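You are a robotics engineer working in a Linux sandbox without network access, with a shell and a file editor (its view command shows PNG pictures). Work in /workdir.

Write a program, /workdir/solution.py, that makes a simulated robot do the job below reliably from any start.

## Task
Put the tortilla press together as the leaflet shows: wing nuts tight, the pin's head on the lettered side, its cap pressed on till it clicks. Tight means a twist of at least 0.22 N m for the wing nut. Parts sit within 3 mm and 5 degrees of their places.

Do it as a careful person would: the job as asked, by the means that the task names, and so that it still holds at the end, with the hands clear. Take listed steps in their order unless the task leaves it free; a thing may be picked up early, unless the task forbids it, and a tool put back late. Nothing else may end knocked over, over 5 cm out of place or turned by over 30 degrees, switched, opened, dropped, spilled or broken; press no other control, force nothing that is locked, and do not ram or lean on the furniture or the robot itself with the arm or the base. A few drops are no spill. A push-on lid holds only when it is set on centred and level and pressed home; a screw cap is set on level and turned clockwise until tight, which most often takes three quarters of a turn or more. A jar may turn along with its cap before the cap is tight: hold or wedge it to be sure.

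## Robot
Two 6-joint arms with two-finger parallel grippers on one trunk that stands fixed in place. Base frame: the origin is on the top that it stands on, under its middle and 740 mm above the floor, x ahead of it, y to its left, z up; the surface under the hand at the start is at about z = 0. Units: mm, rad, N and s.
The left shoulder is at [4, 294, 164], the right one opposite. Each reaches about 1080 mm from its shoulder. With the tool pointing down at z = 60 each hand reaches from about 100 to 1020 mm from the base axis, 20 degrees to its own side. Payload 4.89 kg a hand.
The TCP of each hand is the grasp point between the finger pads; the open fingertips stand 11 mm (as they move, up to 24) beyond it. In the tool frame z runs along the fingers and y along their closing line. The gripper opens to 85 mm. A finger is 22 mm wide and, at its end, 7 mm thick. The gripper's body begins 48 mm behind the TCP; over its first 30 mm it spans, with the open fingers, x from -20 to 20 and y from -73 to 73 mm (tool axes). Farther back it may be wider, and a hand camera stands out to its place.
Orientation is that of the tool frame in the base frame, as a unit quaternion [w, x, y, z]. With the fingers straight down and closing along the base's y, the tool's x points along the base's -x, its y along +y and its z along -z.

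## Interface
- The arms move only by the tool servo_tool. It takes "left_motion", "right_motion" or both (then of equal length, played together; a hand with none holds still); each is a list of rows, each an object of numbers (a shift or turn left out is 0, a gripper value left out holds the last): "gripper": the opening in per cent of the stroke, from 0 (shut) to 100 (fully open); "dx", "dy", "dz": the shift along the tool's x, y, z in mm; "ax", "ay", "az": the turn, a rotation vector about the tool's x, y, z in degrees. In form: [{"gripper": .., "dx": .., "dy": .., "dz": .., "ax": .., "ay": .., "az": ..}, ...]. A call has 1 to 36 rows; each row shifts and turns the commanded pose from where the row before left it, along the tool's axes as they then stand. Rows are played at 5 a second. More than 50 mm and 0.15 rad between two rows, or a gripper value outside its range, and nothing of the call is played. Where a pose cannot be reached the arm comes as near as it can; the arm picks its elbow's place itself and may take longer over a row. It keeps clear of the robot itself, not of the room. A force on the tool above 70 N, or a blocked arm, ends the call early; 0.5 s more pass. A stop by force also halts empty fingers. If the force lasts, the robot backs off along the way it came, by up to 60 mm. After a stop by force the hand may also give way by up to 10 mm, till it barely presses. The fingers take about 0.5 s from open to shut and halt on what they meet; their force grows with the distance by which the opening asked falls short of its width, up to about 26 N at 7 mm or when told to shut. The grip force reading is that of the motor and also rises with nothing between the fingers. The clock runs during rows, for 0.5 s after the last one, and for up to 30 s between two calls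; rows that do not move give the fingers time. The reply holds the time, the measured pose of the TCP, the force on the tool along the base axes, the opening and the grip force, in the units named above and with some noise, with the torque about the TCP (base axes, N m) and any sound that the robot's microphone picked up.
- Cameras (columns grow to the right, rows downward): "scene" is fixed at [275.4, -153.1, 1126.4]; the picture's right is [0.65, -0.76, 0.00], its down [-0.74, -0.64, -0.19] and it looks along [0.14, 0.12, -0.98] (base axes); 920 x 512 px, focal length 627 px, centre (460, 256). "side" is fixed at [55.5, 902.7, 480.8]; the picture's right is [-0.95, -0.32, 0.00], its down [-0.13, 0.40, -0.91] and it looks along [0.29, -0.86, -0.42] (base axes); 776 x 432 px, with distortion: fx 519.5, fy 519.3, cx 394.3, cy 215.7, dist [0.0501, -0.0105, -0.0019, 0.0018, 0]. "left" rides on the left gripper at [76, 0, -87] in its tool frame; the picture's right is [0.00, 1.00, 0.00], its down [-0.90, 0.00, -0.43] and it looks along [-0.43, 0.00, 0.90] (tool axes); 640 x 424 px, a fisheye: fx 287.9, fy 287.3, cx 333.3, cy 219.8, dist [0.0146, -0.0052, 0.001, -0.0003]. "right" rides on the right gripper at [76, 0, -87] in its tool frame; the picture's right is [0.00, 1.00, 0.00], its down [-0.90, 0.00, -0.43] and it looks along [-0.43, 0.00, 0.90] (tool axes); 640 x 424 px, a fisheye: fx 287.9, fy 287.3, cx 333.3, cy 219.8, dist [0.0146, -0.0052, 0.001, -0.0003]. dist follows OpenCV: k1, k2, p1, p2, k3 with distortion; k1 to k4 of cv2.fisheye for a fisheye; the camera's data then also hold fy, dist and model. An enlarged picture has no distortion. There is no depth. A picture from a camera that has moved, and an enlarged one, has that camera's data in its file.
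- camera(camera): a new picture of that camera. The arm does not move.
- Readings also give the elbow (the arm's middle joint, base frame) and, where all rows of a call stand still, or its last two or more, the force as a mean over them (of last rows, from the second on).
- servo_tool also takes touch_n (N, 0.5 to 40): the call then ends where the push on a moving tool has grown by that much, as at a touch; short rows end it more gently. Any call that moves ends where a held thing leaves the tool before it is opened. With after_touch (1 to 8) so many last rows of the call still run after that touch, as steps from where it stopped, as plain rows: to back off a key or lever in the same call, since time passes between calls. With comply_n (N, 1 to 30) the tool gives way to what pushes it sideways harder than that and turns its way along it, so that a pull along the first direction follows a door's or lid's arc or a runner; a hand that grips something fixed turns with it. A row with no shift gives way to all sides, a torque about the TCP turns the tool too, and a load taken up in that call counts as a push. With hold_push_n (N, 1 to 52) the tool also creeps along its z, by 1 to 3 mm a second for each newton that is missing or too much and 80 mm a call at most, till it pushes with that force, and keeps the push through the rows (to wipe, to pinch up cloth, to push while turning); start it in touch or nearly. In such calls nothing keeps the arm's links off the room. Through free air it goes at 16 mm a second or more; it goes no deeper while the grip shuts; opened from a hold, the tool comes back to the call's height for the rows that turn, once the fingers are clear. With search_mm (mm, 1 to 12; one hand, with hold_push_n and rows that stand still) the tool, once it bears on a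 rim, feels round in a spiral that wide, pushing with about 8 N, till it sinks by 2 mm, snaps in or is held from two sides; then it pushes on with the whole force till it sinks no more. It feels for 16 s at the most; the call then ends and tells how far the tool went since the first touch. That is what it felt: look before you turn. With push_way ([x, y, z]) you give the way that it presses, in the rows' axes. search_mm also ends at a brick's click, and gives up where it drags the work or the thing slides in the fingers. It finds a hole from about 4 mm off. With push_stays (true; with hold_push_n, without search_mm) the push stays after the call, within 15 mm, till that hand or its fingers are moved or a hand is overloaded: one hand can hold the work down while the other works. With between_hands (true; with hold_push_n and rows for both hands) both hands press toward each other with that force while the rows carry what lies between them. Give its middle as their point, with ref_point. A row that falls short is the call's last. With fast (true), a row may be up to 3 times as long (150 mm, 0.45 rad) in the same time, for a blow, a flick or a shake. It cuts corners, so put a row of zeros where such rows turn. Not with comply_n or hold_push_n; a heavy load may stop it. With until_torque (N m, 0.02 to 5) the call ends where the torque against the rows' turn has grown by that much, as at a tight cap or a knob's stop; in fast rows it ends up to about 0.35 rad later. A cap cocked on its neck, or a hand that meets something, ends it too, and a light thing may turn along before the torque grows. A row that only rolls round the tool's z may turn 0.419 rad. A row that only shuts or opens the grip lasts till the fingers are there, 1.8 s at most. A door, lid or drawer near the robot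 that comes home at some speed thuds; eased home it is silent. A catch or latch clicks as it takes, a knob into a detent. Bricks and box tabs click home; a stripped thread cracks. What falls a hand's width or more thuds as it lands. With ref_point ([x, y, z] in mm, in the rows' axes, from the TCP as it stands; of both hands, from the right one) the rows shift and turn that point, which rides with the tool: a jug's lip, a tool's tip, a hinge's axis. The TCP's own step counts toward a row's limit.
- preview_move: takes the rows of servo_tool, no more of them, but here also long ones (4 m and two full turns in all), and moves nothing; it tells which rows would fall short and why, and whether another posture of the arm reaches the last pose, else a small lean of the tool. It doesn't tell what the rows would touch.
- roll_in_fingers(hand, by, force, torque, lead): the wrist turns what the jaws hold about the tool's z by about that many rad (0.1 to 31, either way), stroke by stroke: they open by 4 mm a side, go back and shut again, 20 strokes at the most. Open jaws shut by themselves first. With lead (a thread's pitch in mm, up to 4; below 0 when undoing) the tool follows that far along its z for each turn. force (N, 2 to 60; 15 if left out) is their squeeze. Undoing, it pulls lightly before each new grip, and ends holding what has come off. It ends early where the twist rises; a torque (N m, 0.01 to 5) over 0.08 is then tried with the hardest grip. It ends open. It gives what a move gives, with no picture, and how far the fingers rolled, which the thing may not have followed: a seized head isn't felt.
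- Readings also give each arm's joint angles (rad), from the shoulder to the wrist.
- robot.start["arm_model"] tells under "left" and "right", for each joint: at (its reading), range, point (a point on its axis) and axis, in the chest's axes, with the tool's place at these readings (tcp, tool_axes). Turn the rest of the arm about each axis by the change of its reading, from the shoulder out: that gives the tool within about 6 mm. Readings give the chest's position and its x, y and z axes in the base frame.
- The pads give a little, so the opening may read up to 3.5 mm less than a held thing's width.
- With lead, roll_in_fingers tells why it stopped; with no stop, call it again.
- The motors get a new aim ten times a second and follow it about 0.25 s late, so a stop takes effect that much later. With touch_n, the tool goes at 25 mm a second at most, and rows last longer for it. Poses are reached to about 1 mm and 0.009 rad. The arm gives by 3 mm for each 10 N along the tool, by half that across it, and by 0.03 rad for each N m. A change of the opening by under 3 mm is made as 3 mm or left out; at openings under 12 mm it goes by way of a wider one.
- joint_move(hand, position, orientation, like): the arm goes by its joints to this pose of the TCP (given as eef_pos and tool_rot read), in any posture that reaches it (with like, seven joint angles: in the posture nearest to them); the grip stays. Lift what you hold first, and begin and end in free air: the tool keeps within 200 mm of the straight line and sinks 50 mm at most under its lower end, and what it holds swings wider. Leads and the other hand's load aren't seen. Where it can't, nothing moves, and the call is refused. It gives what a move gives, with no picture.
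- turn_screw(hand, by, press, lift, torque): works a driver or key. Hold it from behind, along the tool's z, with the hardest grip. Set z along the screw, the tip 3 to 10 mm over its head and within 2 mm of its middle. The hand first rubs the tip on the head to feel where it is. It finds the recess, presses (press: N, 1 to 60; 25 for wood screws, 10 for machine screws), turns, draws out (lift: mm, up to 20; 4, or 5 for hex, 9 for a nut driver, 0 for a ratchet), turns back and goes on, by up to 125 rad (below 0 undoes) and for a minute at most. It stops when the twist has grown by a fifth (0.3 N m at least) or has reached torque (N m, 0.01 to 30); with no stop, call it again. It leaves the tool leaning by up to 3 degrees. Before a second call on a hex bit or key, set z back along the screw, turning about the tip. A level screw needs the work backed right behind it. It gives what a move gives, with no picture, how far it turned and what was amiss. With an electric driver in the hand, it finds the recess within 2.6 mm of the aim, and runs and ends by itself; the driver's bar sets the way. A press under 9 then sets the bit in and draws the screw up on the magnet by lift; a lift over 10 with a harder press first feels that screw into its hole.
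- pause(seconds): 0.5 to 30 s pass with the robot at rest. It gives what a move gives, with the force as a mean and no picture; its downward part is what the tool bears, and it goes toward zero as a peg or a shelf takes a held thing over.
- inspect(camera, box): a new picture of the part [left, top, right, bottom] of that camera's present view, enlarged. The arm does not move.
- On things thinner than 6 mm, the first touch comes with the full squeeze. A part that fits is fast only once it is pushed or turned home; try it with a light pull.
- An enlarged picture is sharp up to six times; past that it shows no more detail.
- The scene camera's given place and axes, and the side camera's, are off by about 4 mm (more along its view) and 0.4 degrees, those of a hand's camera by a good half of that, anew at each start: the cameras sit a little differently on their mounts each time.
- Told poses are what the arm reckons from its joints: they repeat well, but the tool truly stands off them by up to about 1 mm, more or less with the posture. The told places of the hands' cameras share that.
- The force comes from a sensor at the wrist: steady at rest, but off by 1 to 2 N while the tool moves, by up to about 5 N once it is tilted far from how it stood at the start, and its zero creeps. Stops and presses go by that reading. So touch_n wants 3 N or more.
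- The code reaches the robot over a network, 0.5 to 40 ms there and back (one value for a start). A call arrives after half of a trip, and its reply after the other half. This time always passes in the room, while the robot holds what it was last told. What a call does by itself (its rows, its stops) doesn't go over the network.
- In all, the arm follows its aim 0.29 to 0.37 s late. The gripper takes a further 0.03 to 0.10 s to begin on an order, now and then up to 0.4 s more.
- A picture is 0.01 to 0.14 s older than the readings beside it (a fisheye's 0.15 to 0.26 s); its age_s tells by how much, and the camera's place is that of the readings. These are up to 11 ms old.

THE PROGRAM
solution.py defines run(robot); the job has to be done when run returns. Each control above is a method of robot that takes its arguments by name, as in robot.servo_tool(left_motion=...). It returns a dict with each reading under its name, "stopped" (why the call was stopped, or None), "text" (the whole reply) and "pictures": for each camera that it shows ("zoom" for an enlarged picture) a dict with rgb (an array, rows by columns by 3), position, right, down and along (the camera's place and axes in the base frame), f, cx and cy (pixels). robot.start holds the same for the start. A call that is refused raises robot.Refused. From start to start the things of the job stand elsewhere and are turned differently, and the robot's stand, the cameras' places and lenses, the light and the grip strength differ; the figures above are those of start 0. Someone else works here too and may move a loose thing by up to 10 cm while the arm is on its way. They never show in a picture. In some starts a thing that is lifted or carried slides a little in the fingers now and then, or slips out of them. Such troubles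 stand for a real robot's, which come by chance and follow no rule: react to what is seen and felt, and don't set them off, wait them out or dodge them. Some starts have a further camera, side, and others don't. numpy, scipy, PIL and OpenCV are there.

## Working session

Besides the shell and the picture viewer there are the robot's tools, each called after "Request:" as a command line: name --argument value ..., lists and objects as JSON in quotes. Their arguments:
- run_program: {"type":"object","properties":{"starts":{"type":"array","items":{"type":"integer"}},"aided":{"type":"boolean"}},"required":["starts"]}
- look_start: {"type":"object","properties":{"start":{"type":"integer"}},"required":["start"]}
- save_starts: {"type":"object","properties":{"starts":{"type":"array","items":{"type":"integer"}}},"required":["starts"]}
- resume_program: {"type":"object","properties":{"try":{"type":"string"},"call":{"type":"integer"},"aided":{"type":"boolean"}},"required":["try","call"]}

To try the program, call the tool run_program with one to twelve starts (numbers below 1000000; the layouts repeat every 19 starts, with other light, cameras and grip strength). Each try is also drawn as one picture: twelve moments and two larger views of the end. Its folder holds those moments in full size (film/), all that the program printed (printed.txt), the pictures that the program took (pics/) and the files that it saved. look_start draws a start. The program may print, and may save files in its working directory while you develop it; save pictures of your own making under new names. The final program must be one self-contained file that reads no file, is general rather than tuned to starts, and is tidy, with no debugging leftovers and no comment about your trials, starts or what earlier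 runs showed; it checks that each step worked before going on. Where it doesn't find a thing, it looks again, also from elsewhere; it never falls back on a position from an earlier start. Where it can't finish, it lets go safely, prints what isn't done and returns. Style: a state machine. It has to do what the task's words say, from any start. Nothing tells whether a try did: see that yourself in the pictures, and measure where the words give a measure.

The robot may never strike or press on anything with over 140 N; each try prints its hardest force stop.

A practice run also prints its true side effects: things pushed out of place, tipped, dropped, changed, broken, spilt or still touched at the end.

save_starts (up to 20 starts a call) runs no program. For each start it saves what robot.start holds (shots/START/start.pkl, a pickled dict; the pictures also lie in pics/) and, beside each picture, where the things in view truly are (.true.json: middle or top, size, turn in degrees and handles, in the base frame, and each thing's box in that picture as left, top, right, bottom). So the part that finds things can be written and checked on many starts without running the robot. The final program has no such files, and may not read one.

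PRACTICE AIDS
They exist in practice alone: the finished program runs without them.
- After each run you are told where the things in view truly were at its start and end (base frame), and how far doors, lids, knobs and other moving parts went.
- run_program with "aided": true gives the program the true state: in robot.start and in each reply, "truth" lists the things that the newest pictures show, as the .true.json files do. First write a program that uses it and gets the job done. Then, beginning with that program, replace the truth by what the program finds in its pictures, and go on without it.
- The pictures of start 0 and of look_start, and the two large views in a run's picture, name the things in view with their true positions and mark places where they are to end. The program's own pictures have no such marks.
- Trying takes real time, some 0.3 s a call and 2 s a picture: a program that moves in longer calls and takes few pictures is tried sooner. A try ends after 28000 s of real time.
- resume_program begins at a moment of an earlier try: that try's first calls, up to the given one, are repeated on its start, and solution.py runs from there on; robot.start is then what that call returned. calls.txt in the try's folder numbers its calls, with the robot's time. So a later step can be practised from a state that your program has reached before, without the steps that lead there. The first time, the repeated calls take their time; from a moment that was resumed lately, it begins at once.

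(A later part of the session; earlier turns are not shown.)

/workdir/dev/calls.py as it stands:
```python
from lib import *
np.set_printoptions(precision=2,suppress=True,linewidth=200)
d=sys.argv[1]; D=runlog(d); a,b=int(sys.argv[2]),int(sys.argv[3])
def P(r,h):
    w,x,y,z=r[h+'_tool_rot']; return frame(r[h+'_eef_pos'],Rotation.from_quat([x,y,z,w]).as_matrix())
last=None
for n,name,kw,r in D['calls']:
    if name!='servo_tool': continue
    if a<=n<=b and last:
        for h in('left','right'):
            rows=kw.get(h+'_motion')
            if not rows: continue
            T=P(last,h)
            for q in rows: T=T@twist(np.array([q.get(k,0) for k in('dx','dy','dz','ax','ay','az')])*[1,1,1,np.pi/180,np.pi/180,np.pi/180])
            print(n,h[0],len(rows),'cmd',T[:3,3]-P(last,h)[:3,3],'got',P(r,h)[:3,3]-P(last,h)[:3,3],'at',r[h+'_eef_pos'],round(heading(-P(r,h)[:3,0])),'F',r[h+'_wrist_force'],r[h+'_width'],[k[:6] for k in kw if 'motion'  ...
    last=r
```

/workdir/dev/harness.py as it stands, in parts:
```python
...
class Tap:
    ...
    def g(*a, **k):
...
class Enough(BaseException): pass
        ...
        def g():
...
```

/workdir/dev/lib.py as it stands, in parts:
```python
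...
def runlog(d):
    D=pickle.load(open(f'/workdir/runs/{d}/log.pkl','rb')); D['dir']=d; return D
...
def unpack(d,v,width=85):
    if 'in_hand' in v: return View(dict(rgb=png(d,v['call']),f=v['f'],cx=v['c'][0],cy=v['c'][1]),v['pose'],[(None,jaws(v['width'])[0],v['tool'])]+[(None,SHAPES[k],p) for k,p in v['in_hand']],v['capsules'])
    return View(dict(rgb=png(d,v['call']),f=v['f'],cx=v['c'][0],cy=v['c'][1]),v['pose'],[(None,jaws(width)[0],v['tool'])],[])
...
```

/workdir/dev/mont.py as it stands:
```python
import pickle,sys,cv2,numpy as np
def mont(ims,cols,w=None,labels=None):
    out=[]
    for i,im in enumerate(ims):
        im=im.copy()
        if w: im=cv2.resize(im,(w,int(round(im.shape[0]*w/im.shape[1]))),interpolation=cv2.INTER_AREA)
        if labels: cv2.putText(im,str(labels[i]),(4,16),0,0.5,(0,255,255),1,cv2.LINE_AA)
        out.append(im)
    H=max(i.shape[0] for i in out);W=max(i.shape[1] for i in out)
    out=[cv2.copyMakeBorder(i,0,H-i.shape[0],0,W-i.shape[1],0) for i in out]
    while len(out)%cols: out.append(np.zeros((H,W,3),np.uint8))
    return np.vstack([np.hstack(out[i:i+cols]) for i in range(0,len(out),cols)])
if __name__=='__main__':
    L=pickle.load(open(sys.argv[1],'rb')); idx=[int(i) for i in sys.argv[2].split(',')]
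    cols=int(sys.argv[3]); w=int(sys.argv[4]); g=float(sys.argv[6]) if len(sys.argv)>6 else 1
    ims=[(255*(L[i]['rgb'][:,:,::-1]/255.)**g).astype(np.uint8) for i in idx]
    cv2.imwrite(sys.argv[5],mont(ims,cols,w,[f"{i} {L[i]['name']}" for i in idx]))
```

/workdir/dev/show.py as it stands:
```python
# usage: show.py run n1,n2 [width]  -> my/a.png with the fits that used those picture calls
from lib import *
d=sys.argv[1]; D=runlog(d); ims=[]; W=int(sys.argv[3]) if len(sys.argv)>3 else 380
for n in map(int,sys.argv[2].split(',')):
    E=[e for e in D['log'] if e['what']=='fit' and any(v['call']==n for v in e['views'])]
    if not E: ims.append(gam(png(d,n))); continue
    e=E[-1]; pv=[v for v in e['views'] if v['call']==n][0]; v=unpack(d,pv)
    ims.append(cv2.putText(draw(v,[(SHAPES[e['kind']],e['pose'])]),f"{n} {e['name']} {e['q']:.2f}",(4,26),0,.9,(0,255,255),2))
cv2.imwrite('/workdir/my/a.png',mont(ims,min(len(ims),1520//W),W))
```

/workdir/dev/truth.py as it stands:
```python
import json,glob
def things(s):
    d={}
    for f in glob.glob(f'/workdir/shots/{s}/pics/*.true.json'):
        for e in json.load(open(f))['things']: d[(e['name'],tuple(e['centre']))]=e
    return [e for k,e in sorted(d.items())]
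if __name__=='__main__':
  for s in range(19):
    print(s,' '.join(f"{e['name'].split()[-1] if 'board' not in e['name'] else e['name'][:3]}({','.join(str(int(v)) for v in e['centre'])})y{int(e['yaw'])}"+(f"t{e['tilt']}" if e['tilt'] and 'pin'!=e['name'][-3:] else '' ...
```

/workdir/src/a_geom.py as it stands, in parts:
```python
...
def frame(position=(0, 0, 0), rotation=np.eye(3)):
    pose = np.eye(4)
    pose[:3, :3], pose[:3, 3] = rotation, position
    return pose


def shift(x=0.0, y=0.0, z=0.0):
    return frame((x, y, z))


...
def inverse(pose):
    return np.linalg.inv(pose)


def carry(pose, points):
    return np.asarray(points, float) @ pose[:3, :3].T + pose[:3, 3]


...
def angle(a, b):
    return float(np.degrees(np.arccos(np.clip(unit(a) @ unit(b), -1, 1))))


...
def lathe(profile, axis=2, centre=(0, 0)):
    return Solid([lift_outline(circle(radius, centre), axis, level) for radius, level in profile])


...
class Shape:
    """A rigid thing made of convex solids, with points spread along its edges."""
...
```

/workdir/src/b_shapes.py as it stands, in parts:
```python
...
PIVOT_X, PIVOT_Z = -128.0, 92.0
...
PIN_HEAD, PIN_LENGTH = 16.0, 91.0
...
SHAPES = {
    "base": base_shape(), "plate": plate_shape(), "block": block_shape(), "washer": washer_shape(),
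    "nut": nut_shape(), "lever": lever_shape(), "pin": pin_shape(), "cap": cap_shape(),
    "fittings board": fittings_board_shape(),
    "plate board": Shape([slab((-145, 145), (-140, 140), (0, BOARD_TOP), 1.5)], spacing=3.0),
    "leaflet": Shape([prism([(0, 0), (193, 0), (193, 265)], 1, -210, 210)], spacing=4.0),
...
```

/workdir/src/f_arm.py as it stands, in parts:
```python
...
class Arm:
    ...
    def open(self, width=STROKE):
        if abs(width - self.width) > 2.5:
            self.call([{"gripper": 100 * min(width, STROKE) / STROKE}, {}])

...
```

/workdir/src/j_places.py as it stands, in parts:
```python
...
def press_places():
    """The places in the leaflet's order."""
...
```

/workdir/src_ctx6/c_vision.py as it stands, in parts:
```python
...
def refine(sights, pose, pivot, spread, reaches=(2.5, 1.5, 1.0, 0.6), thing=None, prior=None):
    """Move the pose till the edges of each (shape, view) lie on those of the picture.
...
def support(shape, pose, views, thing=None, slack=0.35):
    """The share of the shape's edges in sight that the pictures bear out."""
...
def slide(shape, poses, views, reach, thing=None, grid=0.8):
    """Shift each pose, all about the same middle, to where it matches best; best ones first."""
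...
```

Request:
run_program --starts '[40,42,43,44,45,46,47,49,50,52]'

```text
start 40: the program ran to its end; ended at 1082 s after 516 calls; force stops 0; side effects: none; picture: runs/034_start40/film.png
truly, at the start (base frame, mm): press base middle [371.0, 70.0, 56.0], turned -95.0 degrees; top plate middle [429.0, 396.0, 38.0], turned -89.0 degrees; press lever middle [215.0, 462.0, 19.0], turned -114.0 degrees; lever pin middle [383.0, -309.0, 21.0], turned -86.0 degrees; bearing block middle [431.0, -132.0, 22.0], turned 91.0 degrees; washer middle [382.0, -184.0, 19.0], turned 4.0 degrees; bearing block middle [541.0, -325.0, 12.0], turned -45.0 degrees; washer middle [387.0, -244.0, 19.0], turned 4.0 degrees; pin cap middle [531.0, -263.0, 9.0], turned 71.0 degrees; wing nut middle [236.0, -69.0, 10.0], turned 102.0 degrees; wing nut middle [240.0, -357.0, 11.0], turned 6.0 degrees; press leaflet middle [631.0, 74.0, 133.0], turned -89.0 degrees; plate board middle [389.0, 395.0, 5.0], turned -89.0 degrees; fittings board middle [367.0, -245.0, 11.0], turned -86.0 degrees
truly, at the end (base frame, mm): press base middle [370.0, 70.0, 56.0], turned -95.0 degrees; top plate middle [369.0, 60.0, 52.0], turned -95.0 degrees; press lever middle [371.0, 79.0, 92.0], turned -96.0 degrees; lever pin middle [381.0, 197.0, 91.0], turned -95.0 degrees; bearing block middle [415.0, -55.0, 36.0], turned -95.0 degrees; washer middle [414.0, -69.0, 49.0], turned 108.0 degrees; bearing block middle [304.0, -45.0, 36.0], turned -96.0 degrees; washer middle [303.0, -58.0, 49.0], turned 98.0 degrees; pin cap middle [424.0, 193.0, 91.0], turned 85.0 degrees; wing nut middle [414.0, -69.0, 60.0], turned 105.0 degrees; wing nut middle [302.0, -58.0, 60.0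], turned 111.0 degrees; plate board middle [389.0, 395.0, 5.0], turned -89.0 degrees
setback: a close look does not show the block
end t 1081.9 calls 516

start 42: the program ran to its end; ended at 1199 s after 576 calls; force stops 0; side effects: none; picture: runs/034_start42/film.png
truly, at the start (base frame, mm): press base middle [321.0, 64.0, 56.0], turned -90.0 degrees; top plate middle [384.0, 380.0, 38.0], turned -91.0 degrees; press lever middle [234.0, 383.0, 22.0], turned -91.0 degrees; lever pin middle [339.0, -305.0, 21.0], turned -90.0 degrees; bearing block middle [132.0, -70.0, 12.0], turned 168.0 degrees; washer middle [348.0, -180.0, 19.0], turned 0.0 degrees; bearing block middle [204.0, -387.0, 12.0], turned -14.0 degrees; washer middle [348.0, -240.0, 19.0], turned 0.0 degrees; pin cap middle [460.0, -325.0, 9.0], turned -140.0 degrees; wing nut middle [426.0, -168.0, 20.0], turned -3.0 degrees; wing nut middle [306.0, -373.0, 10.0], turned 12.0 degrees; press leaflet middle [572.0, 50.0, 133.0], turned -91.0 degrees; fittings board middle [328.0, -240.0, 11.0], turned -90.0 degrees
truly, at the end (base frame, mm): press base middle [321.0, 63.0, 56.0], turned -91.0 degrees; top plate middle [320.0, 53.0, 52.0], turned -90.0 degrees; press lever middle [321.0, 71.0, 92.0], turned -91.0 degrees; lever pin middle [321.0, 191.0, 91.0], turned -91.0 degrees; bearing block middle [375.0, -58.0, 36.0], turned -90.0 degrees; washer middle [376.0, -72.0, 49.0], turned 46.0 degrees; bearing block middle [264.0, -58.0, 36.0], turned -91.0 degrees; washer middle [263.0, -70.0, 49.0], turned -23.0 degrees; pin cap middle [364.0, 190.0, 91.0], turned -91.0 degrees; wing nut middle [263.0, -70.0, 60.0], turned -22.0 degrees; wing nut middle [375.0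, -72.0, 60.0], turned 160.0 degrees; plate board middle [343.0, 381.0, 5.0], turned -91.0 degrees
setback: the fingers did not close on the washer
end t 1198.9 calls 576

start 43: the program ran to its end; ended at 1114 s after 540 calls; force stops 0; side effects: none; picture: runs/034_start43/film.png
truly, at the start (base frame, mm): press base middle [363.0, 63.0, 56.0], turned -90.0 degrees; top plate middle [427.0, 376.0, 38.0], turned -89.0 degrees; press lever middle [277.0, 374.0, 22.0], turned -89.0 degrees; lever pin middle [393.0, -314.0, 21.0], turned -86.0 degrees; bearing block middle [478.0, -368.0, 18.0], turned -45.0 degrees; washer middle [393.0, -189.0, 19.0], turned 4.0 degrees; bearing block middle [520.0, -246.0, 12.0], turned 72.0 degrees; washer middle [397.0, -249.0, 19.0], turned 4.0 degrees; pin cap middle [462.0, -169.0, 19.0], turned 106.0 degrees; wing nut middle [188.0, -71.0, 10.0], turned 106.0 degrees; wing nut middle [237.0, -166.0, 12.0], turned 16.0 degrees; press leaflet middle [626.0, 52.0, 133.0], turned -90.0 degrees; fittings board middle [377.0, -250.0, 11.0], turned -86.0 degrees; plate board middle [387.0, 375.0, 5.0], turned -89.0 degrees
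truly, at the end (base frame, mm): press base middle [362.0, 61.0, 56.0], turned -90.0 degrees; top plate middle [363.0, 52.0, 52.0], turned -90.0 degrees; press lever middle [362.0, 70.0, 92.0], turned -90.0 degrees; lever pin middle [360.0, 189.0, 91.0], turned -90.0 degrees; bearing block middle [419.0, -60.0, 36.0], turned -90.0 degrees; washer middle [418.0, -73.0, 49.0], turned 49.0 degrees; bearing block middle [307.0, -60.0, 36.0], turned -89.0 degrees; washer middle [306.0, -73.0, 49.0], turned 112.0 degrees; pin cap middle [403.0, 189.0, 91.0], turned 90.0 degrees; wing nut middle [418.0, -73.0, 60.0], turned -61.0 degrees; wing nut middle [306.0, -73.0, 60.0], turned 22.0 degrees; plate board middle [387.0, 375.0, 5.0], turned -89.0 degrees
end t 1114.2 calls 540

start 44: the program ran to its end; ended at 1169 s after 588 calls; force stops 0; side effects: none; picture: runs/034_start44/film.png
truly, at the start (base frame, mm): press base middle [345.0, -5.0, 56.0], turned -85.0 degrees; top plate middle [377.0, 337.0, 38.0], turned -90.0 degrees; press lever middle [228.0, 338.0, 22.0], turned -90.0 degrees; lever pin middle [342.0, -362.0, 21.0], turned -91.0 degrees; bearing block middle [261.0, -216.0, 22.0], turned 17.0 degrees; washer middle [352.0, -237.0, 19.0], turned -1.0 degrees; bearing block middle [465.0, -393.0, 18.0], turned 55.0 degrees; washer middle [351.0, -297.0, 19.0], turned -1.0 degrees; pin cap middle [416.0, -292.0, 19.0], turned 167.0 degrees; wing nut middle [200.0, -168.0, 10.0], turned -47.0 degrees; wing nut middle [356.0, -423.0, 10.0], turned -72.0 degrees; press leaflet middle [570.0, 10.0, 133.0], turned -91.0 degrees; fittings board middle [331.0, -297.0, 11.0], turned -91.0 degrees
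truly, at the end (base frame, mm): press base middle [344.0, -5.0, 56.0], turned -85.0 degrees; top plate middle [345.0, -15.0, 52.0], turned -85.0 degrees; press lever middle [344.0, 4.0, 92.0], turned -86.0 degrees; lever pin middle [332.0, 122.0, 91.0], turned -85.0 degrees; bearing block middle [298.0, -130.0, 36.0], turned -85.0 degrees; washer middle [411.0, -134.0, 49.0], turned 117.0 degrees; bearing block middle [410.0, -121.0, 36.0], turned -86.0 degrees; washer middle [300.0, -143.0, 49.0], turned 117.0 degrees; pin cap middle [375.0, 126.0, 91.0], turned -85.0 degrees; wing nut middle [411.0, -135.0, 60.0], turned -27.0 degrees; wing nut middle [299.0, -144.0, 60.0], turned -103.0 degrees
setback: a close look does not show the block
setback: the lever slipped out of the fingers
end t 1168.9 calls 588

start 45: the program ran to its end; ended at 1218 s after 601 calls; force stops 0; side effects: none; picture: runs/034_start45/film.png
truly, at the start (base frame, mm): press base middle [389.0, 63.0, 56.0], turned 89.0 degrees; top plate middle [444.0, 403.0, 38.0], turned 15.0 degrees; press lever middle [278.0, 375.0, 22.0], turned -90.0 degrees; lever pin middle [393.0, -312.0, 21.0], turned -90.0 degrees; bearing block middle [335.0, -107.0, 12.0], turned 7.0 degrees; washer middle [401.0, -187.0, 19.0], turned 0.0 degrees; bearing block middle [236.0, -138.0, 12.0], turned -131.0 degrees; washer middle [401.0, -247.0, 19.0], turned 0.0 degrees; pin cap middle [429.0, -354.0, 19.0], turned -137.0 degrees; wing nut middle [235.0, -243.0, 10.0], turned 7.0 degrees; wing nut middle [511.0, -299.0, 14.0], turned 2.0 degrees; press leaflet middle [623.0, 50.0, 133.0], turned -90.0 degrees; fittings board middle [381.0, -247.0, 11.0], turned -90.0 degrees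; plate board middle [388.0, 375.0, 5.0], turned -90.0 degrees
truly, at the end (base frame, mm): press base middle [389.0, 62.0, 56.0], turned 89.0 degrees; top plate middle [389.0, 72.0, 52.0], turned 89.0 degrees; press lever middle [388.0, 53.0, 92.0], turned 88.0 degrees; lever pin middle [388.0, -65.0, 91.0], turned 89.0 degrees; bearing block middle [335.0, 185.0, 36.0], turned 89.0 degrees; washer middle [336.0, 198.0, 49.0], turned 66.0 degrees; bearing block middle [447.0, 182.0, 36.0], turned 89.0 degrees; washer middle [447.0, 195.0, 49.0], turned 5.0 degrees; pin cap middle [345.0, -65.0, 91.0], turned -91.0 degrees; wing nut middle [447.0, 195.0, 60.0], turned 155.0 degrees; wing nut middle [335.0, 197.0, 60.0], turned 25.0 degrees; plate board middle [388.0, 375.0, 5.0], turned -90.0 degrees
setback: a close look does not show the block
end t 1218.2 calls 601

start 46: the program ran to its end; ended at 1197 s after 595 calls; force stops 0; side effects: none; picture: runs/034_start46/film.png
truly, at the start (base frame, mm): press base middle [346.0, -47.0, 56.0], turned -89.0 degrees; top plate middle [358.0, 309.0, 38.0], turned -95.0 degrees; press lever middle [201.0, 105.0, 20.0], turned -91.0 degrees; lever pin middle [340.0, -405.0, 21.0], turned -90.0 degrees; bearing block middle [391.0, -461.0, 19.0], turned 107.0 degrees; washer middle [348.0, -280.0, 19.0], turned 0.0 degrees; bearing block middle [445.0, -349.0, 22.0], turned -54.0 degrees; washer middle [348.0, -340.0, 19.0], turned 0.0 degrees; pin cap middle [169.0, -184.0, 9.0], turned -71.0 degrees; wing nut middle [145.0, -230.0, 10.0], turned 1.0 degrees; wing nut middle [237.0, -317.0, 20.0], turned -48.0 degrees; press leaflet middle [573.0, -50.0, 133.0], turned -90.0 degrees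; fittings board middle [328.0, -340.0, 11.0], turned -90.0 degrees
truly, at the end (base frame, mm): press base middle [345.0, -49.0, 56.0], turned -90.0 degrees; top plate middle [345.0, -58.0, 52.0], turned -89.0 degrees; press lever middle [346.0, -40.0, 92.0], turned -90.0 degrees; lever pin middle [343.0, 79.0, 91.0], turned -90.0 degrees; bearing block middle [290.0, -170.0, 36.0], turned -89.0 degrees; washer middle [402.0, -183.0, 49.0], turned 81.0 degrees; bearing block middle [401.0, -169.0, 36.0], turned -89.0 degrees; washer middle [290.0, -183.0, 49.0], turned 97.0 degrees; pin cap middle [386.0, 79.0, 91.0], turned 90.0 degrees; wing nut middle [402.0, -182.0, 60.0], turned -9.0 degrees; wing nut middle [290.0, -183.0, 60.0], turned -6.0 degrees; fittings board middle [328.0, -340.0, 11.0], turned -90.0 degrees
setback: the nut is no longer where it was seen
end t 1196.7 calls 595

start 47: the program ran to its end; ended at 1103 s after 535 calls; force stops 0; side effects: none; picture: runs/034_start47/film.png
truly, at the start (base frame, mm): press base middle [319.0, -56.0, 56.0], turned -85.0 degrees; top plate middle [389.0, 317.0, 38.0], turned 58.0 degrees; press lever middle [172.0, 258.0, 19.0], turned -114.0 degrees; lever pin middle [339.0, -405.0, 21.0], turned -90.0 degrees; bearing block middle [422.0, -463.0, 19.0], turned 84.0 degrees; washer middle [348.0, -280.0, 19.0], turned 0.0 degrees; bearing block middle [482.0, -380.0, 12.0], turned 66.0 degrees; washer middle [348.0, -340.0, 19.0], turned 0.0 degrees; pin cap middle [254.0, -321.0, 19.0], turned -105.0 degrees; wing nut middle [347.0, -477.0, 6.0], turned 133.0 degrees; wing nut middle [405.0, -354.0, 20.0], turned -2.0 degrees; press leaflet middle [573.0, -50.0,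 133.0], turned -90.0 degrees; fittings board middle [328.0, -340.0, 11.0], turned -90.0 degrees
truly, at the end (base frame, mm): press base middle [318.0, -56.0, 56.0], turned -85.0 degrees; top plate middle [319.0, -65.0, 52.0], turned -85.0 degrees; press lever middle [172.0, 258.0, 19.0], turned -114.0 degrees; lever pin middle [496.0, -474.0, 8.0], turned 30.0 degrees; bearing block middle [272.0, -182.0, 36.0], turned -85.0 degrees; washer middle [386.0, -186.0, 49.0], turned 72.0 degrees; bearing block middle [384.0, -171.0, 36.0], turned -85.0 degrees; washer middle [274.0, -194.0, 49.0], turned 118.0 degrees; pin cap middle [254.0, -321.0, 19.0], turned -105.0 degrees; wing nut middle [347.0, -477.0, 6.0], turned 133.0 degrees; wing nut middle [385.0, -185.0, 60.0], turned -15.0 degrees; fittings board middle [328.0, -340.0, 11.0], turned -90.0 degrees
setback: no way to take the nut
setback: no way to take the nut
setback: no way to take the nut
setback: no way to take the nut
setback: no way to take the nut
setback: no way to take the nut
setback: no way to take the nut
setback: no way to take the nut
setback: no way to take the nut
setback: no way to take the nut
setback: no way to take the nut
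setback: no way to take the nut
setback: no way to take the nut
not done: the wing nut on the lettered side
not done: the lever
not done: the lever pin
not done: the pin cap
end t 1102.6 calls 535

start 49: the program ran to its end; ended at 1604 s after 737 calls; force stops 0; side effects: none; picture: runs/034_start49/film.png
truly, at the start (base frame, mm): press base middle [378.0, 42.0, 56.0], turned -92.0 degrees; top plate middle [432.0, 379.0, 38.0], turned -90.0 degrees; press lever middle [283.0, 378.0, 22.0], turned -90.0 degrees; lever pin middle [390.0, -305.0, 21.0], turned -90.0 degrees; bearing block middle [468.0, -182.0, 22.0], turned -90.0 degrees; washer middle [398.0, -180.0, 19.0], turned 0.0 degrees; bearing block middle [424.0, -373.0, 18.0], turned 113.0 degrees; washer middle [398.0, -240.0, 19.0], turned 0.0 degrees; pin cap middle [283.0, -393.0, 9.0], turned 58.0 degrees; wing nut middle [264.0, -343.0, 20.0], turned 155.0 degrees; wing nut middle [190.0, -132.0, 10.0], turned 166.0 degrees; press leaflet middle [629.0, 54.0, 133.0], turned -90.0 degrees; fittings board middle [378.0, -240.0, 11.0], turned -90.0 degrees
truly, at the end (base frame, mm): press base middle [378.0, 41.0, 56.0], turned -92.0 degrees; top plate middle [378.0, 32.0, 52.0], turned -92.0 degrees; press lever middle [380.0, 51.0, 92.0], turned -92.0 degrees; lever pin middle [381.0, 169.0, 91.0], turned -92.0 degrees; bearing block middle [429.0, -81.0, 36.0], turned -92.0 degrees; washer middle [317.0, -91.0, 49.0], turned -141.0 degrees; bearing block middle [318.0, -78.0, 36.0], turned -92.0 degrees; washer middle [429.0, -95.0, 49.0], turned 111.0 degrees; pin cap middle [424.0, 168.0, 91.0], turned -92.0 degrees; wing nut middle [317.0, -90.0, 60.0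], turned -169.0 degrees; wing nut middle [429.0, -95.0, 60.0], turned 109.0 degrees; plate board middle [392.0, 379.0, 5.0], turned -90.0 degrees
setback: the fingers did not close on the washer
setback: the fingers did not close on the washer
setback: a close look does not show the washer
setback: no way to take the washer
setback: the pin cap does not go in
end t 1604.3 calls 737

start 50: the program ran to its end; ended at 1139 s after 563 calls; force stops 0; side effects: none; picture: runs/034_start50/film.png
truly, at the start (base frame, mm): press base middle [313.0, 5.0, 56.0], turned -94.0 degrees; top plate middle [367.0, 340.0, 38.0], turned -89.0 degrees; press lever middle [221.0, 425.0, 22.0], turned -79.0 degrees; lever pin middle [340.0, -355.0, 21.0], turned -90.0 degrees; bearing block middle [500.0, -368.0, 12.0], turned -50.0 degrees; washer middle [348.0, -230.0, 19.0], turned 0.0 degrees; bearing block middle [437.0, -378.0, 22.0], turned -101.0 degrees; washer middle [348.0, -290.0, 19.0], turned 0.0 degrees; pin cap middle [422.0, -324.0, 19.0], turned 160.0 degrees; wing nut middle [218.0, -291.0, 20.0], turned -68.0 degrees; wing nut middle [377.0, -416.0, 10.0], turned -128.0 degrees; press leaflet middle [567.0, 17.0, 133.0], turned -89.0 degrees; fittings board middle [328.0, -290.0, 11.0], turned -90.0 degrees
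truly, at the end (base frame, mm): press base middle [312.0, 4.0, 56.0], turned -94.0 degrees; top plate middle [311.0, -5.0, 52.0], turned -94.0 degrees; press lever middle [312.0, 13.0, 92.0], turned -95.0 degrees; lever pin middle [320.0, 132.0, 91.0], turned -94.0 degrees; bearing block middle [359.0, -121.0, 36.0], turned -94.0 degrees; washer middle [358.0, -134.0, 49.0], turned 105.0 degrees; bearing block middle [247.0, -112.0, 36.0], turned -95.0 degrees; washer middle [246.0, -126.0, 49.0], turned 63.0 degrees; pin cap middle [363.0, 128.0, 91.0], turned -94.0 degrees; wing nut middle [358.0, -134.0, 60.0], turned 4.0 degrees; wing nut middle [246.0, -125.0, 60.0], turned -78.0 degrees
setback: the fingers did not close on the washer
end t 1139.4 calls 563

start 52: the program ran to its end; ended at 1030 s after 503 calls; force stops 0; side effects: none; picture: runs/034_start52/film.png
truly, at the start (base frame, mm): press base middle [382.0, 62.0, 56.0], turned -85.0 degrees; top plate middle [423.0, 394.0, 38.0], turned -91.0 degrees; press lever middle [219.0, 284.0, 18.0], turned -100.0 degrees; lever pin middle [389.0, -305.0, 21.0], turned -90.0 degrees; bearing block middle [551.0, -287.0, 12.0], turned -33.0 degrees; washer middle [398.0, -180.0, 19.0], turned 0.0 degrees; bearing block middle [283.0, -363.0, 19.0], turned 45.0 degrees; washer middle [398.0, -240.0, 19.0], turned 0.0 degrees; pin cap middle [206.0, -113.0, 9.0], turned -72.0 degrees; wing nut middle [216.0, -17.0, 10.0], turned 95.0 degrees; wing nut middle [346.0, -165.0, 20.0], turned -45.0 degrees; press leaflet middle [614.0, 65.0, 133.0], turned -91.0 degrees; fittings board middle [378.0, -240.0, 11.0], turned -90.0 degrees; plate board middle [383.0, 394.0, 5.0],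 turned -91.0 degrees
truly, at the end (base frame, mm): press base middle [381.0, 61.0, 56.0], turned -85.0 degrees; top plate middle [382.0, 51.0, 52.0], turned -85.0 degrees; press lever middle [380.0, 70.0, 92.0], turned -86.0 degrees; lever pin middle [369.0, 188.0, 91.0], turned -85.0 degrees; bearing block middle [336.0, -64.0, 36.0], turned -85.0 degrees; washer middle [448.0, -69.0, 49.0], turned 61.0 degrees; bearing block middle [447.0, -56.0, 36.0], turned -85.0 degrees; washer middle [336.0, -78.0, 49.0], turned 103.0 degrees; pin cap middle [412.0, 192.0, 91.0], turned -85.0 degrees; wing nut middle [447.0, -68.0, 60.0], turned 15.0 degrees; wing nut middle [336.0, -77.0, 60.0], turned 2.0 degrees; plate board middle [383.0, 394.0, 5.0], turned -91.0 degrees
end t 1030.4 calls 503
```

```bash
cd /workdir; for s in 42 49 50; do grep -B6 "setback: the fingers did not" runs/034_start$s/trace.txt | grep -v "locate_base\|sight_place\|make_plan" | cut -c1-120; done; cd dev; cat > t31.py <<'EOF'
from lib import *
import glob
for d in sorted(glob.glob('/workdir/runs/019_start*')+glob.glob('/workdir/runs/03[24]_start*')):
    D=runlog(os.path.basename(d)); out=[]
    for e in D['log']:
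        if e['what']=='fit' and e['name']=='confirm' and e['kind']=='washer' and e['q']>.6:
            cs=[c for c in D['calls'] if c[0]>e['n'] and c[1]=='servo_tool'][:12]
            for i,c in enumerate(cs):
                h='left' if 'left_motion' in c[2] else 'right'; g=[r['gripper'] for r in c[2][h+'_motion'] if 'gripper' in r]
                if g and g[-1]==0:
                    p=cs[i-1][3]; w,x,y,z=p[h+'_tool_rot']; T=frame(p[h+'_eef_pos'],Rotation.from_quat([x,y,z,w]).as_matrix())
                    out.append(f"{c[0]}:z{e['pose'][2,3]:.1f} t{angle(T[:3,2],-Z):.0f} roll{T[2,1]*57.3:.1f} tip{carry(T,(0,0,24.28))[2]:.1f} dy{carry(inverse(T),e['pose'][:3,3])[1]:.1f} w{c[3][h+'_width']}"); break
    print(d[-11:],' | '.join(out))
EOF
python3 t31.py
```

```text
   plan right staging=False w20 g0.0 take 1.2/4deg/o34 put 1.8/0deg
pick call 186 t=322 cpu=45 mem=294 
   confirm washer q=0.92 moved [ 0.1 -0.5  0.  -0.1 -0.  -0.5] pics [189] 
setback: the fingers did not close on the washer
   plan right staging=False w20 g0.0 take 0.8/0deg/o34 put 1.7/0deg
pick call 151 t=254 cpu=41 mem=295 
   confirm washer q=0.95 moved [-0.7  0.3  0.  -0.  -0.   0.1] pics [154] 
setback: the fingers did not close on the washer
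--
   plan right staging=False w20 g3.3 take 1.9/15deg/o34 put 1.8/15deg
pick call 186 t=324 cpu=58 mem=333 
   confirm washer q=0.95 moved [ 0.5 -0.1 -0.   0.   0.  -0.5] pics [189] 
   [192] row 16 (right hand): the force on the tool changed by as mu 
setback: the fingers did not close on the washer
   plan right staging=False w20 g0.0 take 1.2/1deg/o34 put 2.0/0deg
pick call 201 t=338 cpu=48 mem=298 
   confirm washer q=0.94 moved [-0.5  0.2 -0.  -0.   0.  -0.2] pics [204] 
setback: the fingers did not close on the washer
/019_start1 156:z19.1 t1 roll-0.5 tip16.8 dy-0.1 w19.1 | 193:z18.8 t0 roll0.3 tip16.0 dy0.1 w19.1
019_start10 234:z19.4 t2 roll0.0 tip17.3 dy-0.2 w2.0 | 270:z15.0 t27 roll-0.1 tip13.9 dy-0.7 w0.0 | 331:z15.1 t27 roll-0.2 tip14.0 dy-0.3 w6.4
019_start15 175:z18.6 t1 roll0.2 tip15.7 dy0.1 w19.7 | 211:z19.2 t1 roll0.2 tip16.0 dy0.2 w19.7
019_start16 199:z18.3 t1 roll-0.1 tip15.2 dy-0.2 w18.8 | 237:z18.7 t2 roll-0.1 tip15.6 dy0.1 w20.0
019_start17 161:z18.7 t3 roll-0.1 tip15.3 dy0.2 w19.8 | 199:z18.6 t2 roll0.5 tip15.3 dy0.8 w18.2
/019_start3 161:z19.8 t1 roll-0.1 tip16.5 dy0.4 w19.9 | 196:z18.9 t1 roll0.2 tip16.2 dy0.2 w18.4
/019_start7 204:z17.4 t1 roll-0.1 tip14.4 dy0.3 w19.8 | 241:z17.9 t3 roll-1.1 tip13.6 dy-0.0 w18.2
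/019_start9 434:z19.0 t4 roll-1.7 tip16.1 dy-0.3 w18.8 | 469:z18.3 t1 roll0.1 tip15.7 dy-0.0 w19.1
032_start19 159:z19.2 t0 roll-0.3 tip16.8 dy-0.2 w19.6 | 195:z19.5 t1 roll-0.0 tip16.4 dy-0.1 w20.0
032_start21 159:z18.7 t1 roll0.1 tip17.3 dy0.4 w19.9 | 194:z18.5 t1 roll-1.1 tip15.6 dy-0.4 w18.5
032_start27 161:z19.4 t1 roll0.2 tip16.7 dy-0.5 w19.6 | 195:z19.9 t4 roll-2.9 tip13.3 dy-0.4 w18.4 | 271:z19.4 t2 roll2.2 tip16.8 dy0.0 w19.6
032_start29 207:z18.8 t0 roll0.2 tip17.0 dy0.1 w19.1 | 241:z18.7 t1 roll-0.8 tip16.8 dy0.2 w18.4
032_start32 170:z20.0 t3 roll0.0 tip14.2 dy0.2 w18.5 | 201:z19.8 t2 roll0.1 tip17.0 dy0.3 w18.5
032_start33 
032_start36 157:z18.2 t2 roll-1.1 tip14.8 dy-0.2 w19.2 | 197:z18.8 t2 roll-0.2 tip15.5 dy0.2 w19.5
032_start37 165:z18.3 t2 roll1.4 tip15.2 dy0.3 w18.4 | 206:z18.2 t1 roll0.3 tip15.1 dy0.4 w20.0
034_start40 168:z18.5 t0 roll0.3 tip15.6 dy-0.4 w18.4 | 203:z18.9 t2 roll-0.2 tip16.0 dy-0.5 w19.4
034_start42 157:z19.4 t0 roll-0.3 tip16.1 dy-0.0 w19.6 | 193:z20.1 t4 roll-2.6 tip18.5 dy-0.8 w0.0 | 232:z15.1 t3 roll-0.0 tip10.3 dy-0.1 w18.5
034_start43 160:z18.0 t1 roll-0.1 tip14.8 dy-0.3 w19.9 | 195:z19.1 t1 roll-0.4 tip15.9 dy-0.6 w18.5
034_start44 177:z19.6 t2 roll0.6 tip16.6 dy-0.3 w19.2 | 214:z18.8 t2 roll-0.6 tip15.7 dy-0.6 w18.4
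034_start45 218:z18.7 t1 roll0.7 tip17.0 dy0.0 w18.4 | 254:z18.9 t4 roll-2.2 tip16.1 dy0.5 w18.4
034_start46 163:z19.0 t5 roll-0.1 tip15.9 dy0.0 w19.6 | 195:z18.6 t1 roll-0.4 tip15.9 dy-0.2 w19.9
034_start47 176:z19.5 t0 roll0.1 tip16.6 dy-0.4 w18.4 | 215:z18.1 t5 roll-1.4 tip14.7 dy0.4 w18.4
034_start49 158:z20.2 t1 roll-0.2 tip18.4 dy0.1 w1.9 | 194:z19.1 t15 roll-0.9 tip20.0 dy0.5 w0.0 | 229:z20.2 t0 roll0.2 tip16.7 dy0.0 w18.3 | 279:z19.5 t15 roll-0.0 tip14.2 dy-0.1 w18.3 | 321:z1.0 t62 roll-0.0 tip9.2 dy0.0 w19.2
034_start50 171:z19.2 t1 roll-0.1 tip16.5 dy-0.2 w19.2 | 208:z20.3 t1 roll-0.3 tip18.3 dy-0.3 w0.0 | 245:z19.3 t1 roll0.5 tip16.0 dy0.1 w18.5
034_start52 163:z19.1 t1 roll0.3 tip16.3 dy-0.0 w19.9 | 199:z17.9 t1 roll-0.4 tip15.6 dy0.2 w19.6
```

```bash
cd /workdir && for s in 40 44 45; do grep -m1 "    base" runs/034_start$s/trace.txt | cut -c90-400; grep -B1 -A3 "setback: a close look" runs/034_start$s/trace.txt | grep -v "^recover\|^survey" | cut -c1-330; done; grep -B4 -A12 "lever slipped" runs/034_start44/trace.txt | cut -c1-130;  grep -B6 "nut is no longer" runs/034_start46/trace.txt | cut -c1-130; awk '/inspect.*pin cap/{c=1} c==1' runs/034_start49/trace.txt | grep -v "^choose\|^survey\|^recover\|    base\|locate_base" | cut -c1-110 | head -60
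```

```text
368, -246, 11]; leaflet [636, 22, 133]; lever [216, 463, 17]; washer [383, -185, 19]; washer [388, -245, 19]; pin [385, -311, 21]; nut [237, -70, 12]; cap [532, -265, 12]; nut [240, -358, 9]; block [542, -327, 13]; block [432, -133, 23]
   examine block q=0.36 moved [-1.4  2.2 -0.4  6.  -1.7 -0.2] pics [75, 77, 79] 
setback: a close look does not show the block
    base [371, 70, 57]; plate board [390, 396, 5]; fittings board [368, -246, 11]; leaflet [636, 22, 133]; lever [216, 463, 17]; washer [383, -185, 19]; washer [388, -245, 19]; pin [385, -311, 21]; nut [237, -70, 12]; cap [532, -265, 12]; nut [240, -358, 9]; block [432, -133, 23]; block [636, -327, 12]
333, -297, 11]; leaflet [573, 9, 132]; lever [229, 339, 22]; washer [354, -237, 17]; washer [353, -298, 18]; pin [345, -364, 16]; cap [418, -293, 17]; nut [201, -168, 9]; nut [359, -425, 6]; block [468, -395, 15]; block [262, -216, 20]
   examine block q=0.44 moved [-0.5  1.2  2.7  2.3 -1.   0.9] pics [108, 110, 112] 
setback: a close look does not show the block
    base [346, -5, 57]; plate board [338, 337, 5]; fittings board [333, -297, 11]; leaflet [573, 9, 132]; lever [229, 339, 22]; washer [354, -237, 17]; washer [353, -298, 18]; pin [345, -364, 16]; cap [418, -293, 17]; nut [201, -168, 9]; nut [359, -425, 6]; block [283, -288, 19]
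381, -248, 11]; leaflet [625, 41, 133]; lever [278, 375, 23]; washer [400, -188, 20]; washer [400, -247, 20]; pin [393, -313, 22]; cap [429, -356, 14]; nut [507, -302, 6]; nut [234, -244, 9]; block [334, -108, 12]; block [235, -138, 13]
   examine block q=0.36 moved [-1.2  2.  -0.7  9.9  0.9  0.4] pics [147, 149, 151] 
setback: a close look does not show the block
    base [389, 64, 57]; plate board [387, 376, 5]; fittings board [381, -248, 11]; leaflet [625, 41, 133]; lever [278, 375, 23]; washer [400, -188, 20]; washer [400, -247, 20]; pin [393, -313, 22]; cap [429, -356, 14]; nut [507, -302, 6]; nut [234, -244, 9]; block [228, -67, 14]
   locate_base base q=0.92 moved [ 0.5 -2.  -0.   0.  -0.  -0. ] pics [400, 402] 
pick call 402 t=787 cpu=62 mem=332 
   confirm lever q=0.99 moved [ 0.8 -0.2  0.1 -0.   0.2 -0.1] pics [405, 406] 
   [411] row 10 (left hand): the held thing left the tool; the comma 
setback: the lever slipped out of the fingers
recover call 411 t=802 cpu=62 mem=332 
survey call 411 t=802 cpu=62 mem=332 
    base [344, -6, 56]; plate board [338, 337, 5]; fittings board [332, -297, 11]; leaflet [573, 9, 132]; lever [228, 337, 22]; pi
choose call 425 t=823 cpu=67 mem=332 
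inspect call 425 t=823 cpu=67 mem=332 lever
   examine lever q=0.97 moved [ 0.  -0.9  0.4 -1.4 -0.3  0.2] pics [427, 429, 431, 433] 
make_plan call 433 t=840 cpu=68 mem=332 
   plan left staging=False w22 g6.6 take 1.8/15deg/o36 put 1.2/15deg
sight_place call 434 t=847 cpu=69 mem=332 
   locate_base base q=0.89 moved [-0.1  0.   0.3 -0.  -0.  -0. ] pics [436, 438] 
pick call 438 t=853 cpu=70 mem=332 
   confirm lever q=0.99 moved [ 0.7 -0.3  0.  -0.   0.1 -0. ] pics [441, 442] 
choose call 210 t=349 cpu=45 mem=294 
inspect call 210 t=349 cpu=45 mem=294 wing nut on the plain side
   examine nut q=0.88 moved [ 0.5 -1.  -0.1 -0.6  0.7  1. ] pics [212, 214] 
make_plan call 214 t=354 cpu=46 mem=294 
   plan right staging=True w36 g1.6 take 1.8/16deg/o50 put 0.8/15deg
pick call 215 t=359 cpu=50 mem=294 
   confirm nut q=0.02 moved [-5.8 -2.2 -0.   0.  -0.   0. ] pics [218] the nut is no longer where it was seen
setback: the nut is no longer where it was seen
inspect call 600 t=1258 cpu=181 mem=335 pin cap
   examine cap q=0.78 moved [ 0.4  0.1  0.3  1.  -2.   0.8] pics [603, 605] 
make_plan call 605 t=1269 cpu=182 mem=335 
   plan right staging=False w20 g3.0 take 4.2/44deg/o34 put 4.0/45deg
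sight_place call 606 t=1274 cpu=201 mem=335 
pick call 610 t=1303 cpu=201 mem=335 
   confirm cap q=0.93 moved [ 1.1  1.2 -0.   0.1  0.2  1.3] pics [614] 
   measure_hold cap q=0.87 moved [-0.2  0.   0.2  0.9  1.6  0.5] pics [620] 
align call 620 t=1328 cpu=202 mem=335 
   measure_hold cap q=0.89 moved [ 0.   0.  -0.   0.1 -0.4  0.1] pics [622] 
back_pin call 623 t=1333 cpu=202 mem=335 
   [626] row 12 (left hand): the force on the tool changed by as muc 
insert call 627 t=1344 cpu=203 mem=335 
   [629] row 7 (right hand): the force on the tool changed by as muc 
short 8.792632092099167
back_out call 630 t=1349 cpu=203 mem=335 
align call 637 t=1365 cpu=203 mem=335 
   measure_hold cap q=0.89 moved [ 0.   0.   0.  -0.  -0.1  0. ] pics [639] 
back_pin call 640 t=1372 cpu=204 mem=335 
   [643] row 12 (left hand): the force on the tool changed by as muc 
insert call 644 t=1382 cpu=204 mem=335 
   [649] row 7 (right hand): the force on the tool changed by as muc 
short 9.028555666688119
back_out call 650 t=1393 cpu=204 mem=335 
align call 657 t=1409 cpu=204 mem=335 
   measure_hold cap q=0.88 moved [ 1.3 -0.1 -1.4 -1.3 -1.1 -0.8] pics [659] 
back_pin call 660 t=1416 cpu=205 mem=335 
   [663] row 11 (left hand): the force on the tool changed by as muc 
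insert call 664 t=1426 cpu=205 mem=335 
   [666] row 6 (right hand): the force on the tool changed by as muc 
short 10.405696067550334
back_out call 667 t=1431 cpu=205 mem=335 
setback: the pin cap does not go in
   [673] row 18 (right hand): the force on the tool changed by as mu 
inspect call 690 t=1477 cpu=207 mem=335 pin cap
   examine cap q=0.83 moved [ 0.  -0.  -1.3 -2.7  0.3  0.6] pics [693, 695] 
make_plan call 695 t=1487 cpu=208 mem=335 
   plan left staging=False w20 g3.0 take 4.4/44deg/o34 put 4.0/47deg
sight_place call 696 t=1492 cpu=227 mem=335 
pick call 700 t=1521 cpu=227 mem=335 
   confirm cap q=0.94 moved [ 0.9  2.3 -0.1  0.   0.2  0.1] pics [703] 
   measure_hold cap q=0.85 moved [ 0.   0.  -0.2  0.7  0.8  0.4] pics [709] 
align call 709 t=1538 cpu=227 mem=335 
   measure_hold cap q=0.85 moved [-0.1  0.1  0.   0.2 -0.1  0.1] pics [711] 
back_pin call 712 t=1545 cpu=228 mem=335 
   [715] row 13 (right hand): the force on the tool changed by as mu 
insert call 716 t=1557 cpu=228 mem=335 
   [719] row 12 (left hand): the force on the tool changed by as muc 
short 2.3911037419177346
press call 720 t=1565 cpu=228 mem=335 
press [0.21 0.8 ] 2.4979860959802918 -317.2702606436032
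press [1.2  2.58] 2.897733100117163 -317.88043765724257
press [4.83 4.6 ] 2.5945329072352545 -317.7805009062083
press [5.81 6.92] 2.79790683139616 -318.06253284306536
   [724]  ['heard: snap']
press [8.6  9.76] 1.9022526999638707 -318.2731285760378
   [727] row 4 (right hand): the force on the tool changed by as muc 
let_go call 728 t=1577 cpu=228 mem=335 
verify call 730 t=1580 cpu=228 mem=335 
   best_fit cap q=0.97 moved [-0.5  0.2  1.9  0.1  0.2  0.1] pics [734, 736] 
```

```bash
cd /workdir/dev && cat > t32.py <<'EOF'
from lib import *
import glob
for d in sorted(glob.glob('/workdir/runs/019_start*')+glob.glob('/workdir/runs/03[234]_start*')):
    d=os.path.basename(d); D=runlog(d); F=[e for e in D['log'] if e['what']=='fit']; out=[]
    sn=[e['snap'] for e in D['log'] if e['what']=='snap' and sum(p is not None for p in e['snap']['places'])==9]
    if not sn: continue
    shorts=[l.split()[1][:4] for l in open(f'/workdir/runs/{d}/trace.txt').read().split('pin cap',1)[1].split('\n') if l.startswith('short')]
    for e,e2 in zip(F,F[1:]):
        if e['name']=='measure_hold' and e['kind']=='cap' and e2['name']=='locate_base':
            base=e2['pose']; views=[unpack(d,v) for v in e2['views']]
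            for v in views: v.blockers=[b for b in v.blockers]+[(None,SHAPES['base'],base)]
            pin=base@press_places()[8].pose
            tip=Shape([lathe([(4,PIN_LENGTH-12),(4,PIN_LENGTH-2.8),(2.2,PIN_LENGTH)])],spacing=.4)
            p=slide(tip,[pin],views,(2,2,2),None,.3)[0]
            p=refine([(tip,v) for v in views],p,pin@shift(z=PIN_LENGTH),(1,1,1,.3,.3,.01),(.8,.5,.4))
            out.append(f"{carry(inverse(base@shift(PIVOT_X,44,PIVOT_Z)),carry(p,(0,0,PIN_LENGTH))).round(1)} q{support(tip,p,views):.2f} qb{e2['q']:.2f}")
    print(d,shorts,*out)
EOF
python3 t32.py; python3 show.py 034_start49 608,610,622,623,639,640,711,712;  python3 calls.py 034_start49 627 630; python3 calls.py 034_start49 644 650
```

```text
019_start1 ['2.01'] [ 0.5 -0.5 -0.3] q0.53 qb0.72
019_start15 ['1.66'] [-0.  -0.8 -0.7] q0.40 qb0.83
019_start16 ['2.00'] [ 0.1 -1.5 -1.5] q0.39 qb0.82
019_start3 ['1.52'] [ 0.4 -1.  -0.3] q0.48 qb0.91
019_start7 ['2.35'] [-0.2  0.1 -1.2] q0.51 qb0.73
019_start9 ['0.79'] [-0.7 -1.  -1.3] q0.23 qb0.88
032_start19 ['2.37'] [-0.2  0.2 -0.1] q0.53 qb0.88
032_start27 ['3.21'] [-0.2 -0.6 -0.6] q0.61 qb0.79
032_start29 ['1.34'] [-0.5 -0.8 -1. ] q0.34 qb0.90
032_start32 ['2.05'] [ 0.1 -1.  -0.5] q0.42 qb0.76
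032_start36 ['1.77'] [ 0.2 -0.8 -1.1] q0.36 qb0.90
032_start37 ['0.83'] [ 0.  -0.7  0.1] q0.56 qb0.85
033_start21 ['1.54'] [-0.3 -1.2 -1.3] q0.47 qb0.82
034_start40 ['1.44'] [ 0.2  0.2 -0.1] q0.41 qb0.84
034_start42 ['2.83'] [-0.3 -0.6 -0.8] q0.42 qb0.83
034_start43 ['1.28'] [-0.1 -1.1 -1.7] q0.32 qb0.85
034_start44 ['1.23'] [-0.4  0.2 -0.2] q0.55 qb0.83
034_start45 ['1.03'] [-0.3 -0.3  1.1] q0.56 qb0.84
034_start46 ['2.36'] [ 0.2 -0.8 -0.6] q0.45 qb0.87
034_start49 ['8.79', '9.02', '10.4', '2.39'] [ 0.3 -0.6 -1.1] q0.40 qb0.89 [-0.  -0.8 -1.3] q0.26 qb0.73 [-0.3 -0.9 -1.5] q0.32 qb0.70 [ 0.1 -0.5 -0.2] q0.62 qb0.92
034_start50 ['2.27'] [ 0.2 -0.6 -1.1] q0.42 qb0.92
034_start52 ['1.96'] [-0.5 -1.2 -1.7] q0.47 qb0.87
627 l 4 cmd [-0.5   0.02 -0.  ] got [0. 0. 0.] at [316.7, 172.9, 111.4] -2 F [0.0, 0.9, -0.9] 0.0 []  
628 r 4 cmd [-4.2  -0.37 -2.88] got [-4.3 -0.3 -2.9] at [456.5, 166.6, 104.8] -4 F [-0.6, -0.8, -0.3] 19.5 []  
629 r 12 cmd [-16.38   0.59  -0.01] got [-6.1  0.2  0.7] at [450.4, 166.8, 105.5] -4 F [-0.5, -0.8, 0.6] 19.5 ['touch_']  STOP
630 r 4 cmd [ 0.5  -0.02  0.  ] got [ 0.1  0.  -0.3] at [450.5, 166.8, 105.2] -4 F [-0.6, -0.9, 2.4] 19.5 []  
644 l 4 cmd [-0.5   0.02 -0.  ] got [0. 0. 0.] at [316.6, 174.0, 109.8] -2 F [-0.5, 0.0, -1.3] 0.0 []  
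645 r 4 cmd [-4.54  0.01 -0.29] got [-4.2 -0.3  0. ] at [456.6, 166.3, 104.7] -4 F [-0.3, -1.2, -0.3] 19.5 []  
646 r 7 cmd [-0.25  0.21 -0.23] got [-0.9  0.8 -0.2] at [455.7, 167.1, 104.5] -4 F [-0.6, -0.9, -0.4] 19.5 []  
647 r 7 cmd [ 0.43 -0.39 -0.08] got [ 0.7 -0.6 -0.7] at [456.4, 166.5, 103.8] -4 F [-0.6, -1.0, 0.1] 19.5 []  
648 r 7 cmd [-0.1   0.06  0.45] got [ 0.3 -0.2  0.8] at [456.7, 166.3, 104.6] -4 F [-0.1, -1.2, -0.4] 19.5 []  
649 r 13 cmd [-16.94   0.63  -0.01] got [-6.4  0.7  0.8] at [450.3, 167.0, 105.4] -4 F [-0.7, -1.1, 0.2] 19.5 ['touch_']  STOP
650 r 4 cmd [ 0.5  -0.02  0.  ] got [ 1.1 -0.3 -0.3] at [451.4, 166.7, 105.1] -4 F [-0.4, -1.3, 1.7] 19.5 []  
```

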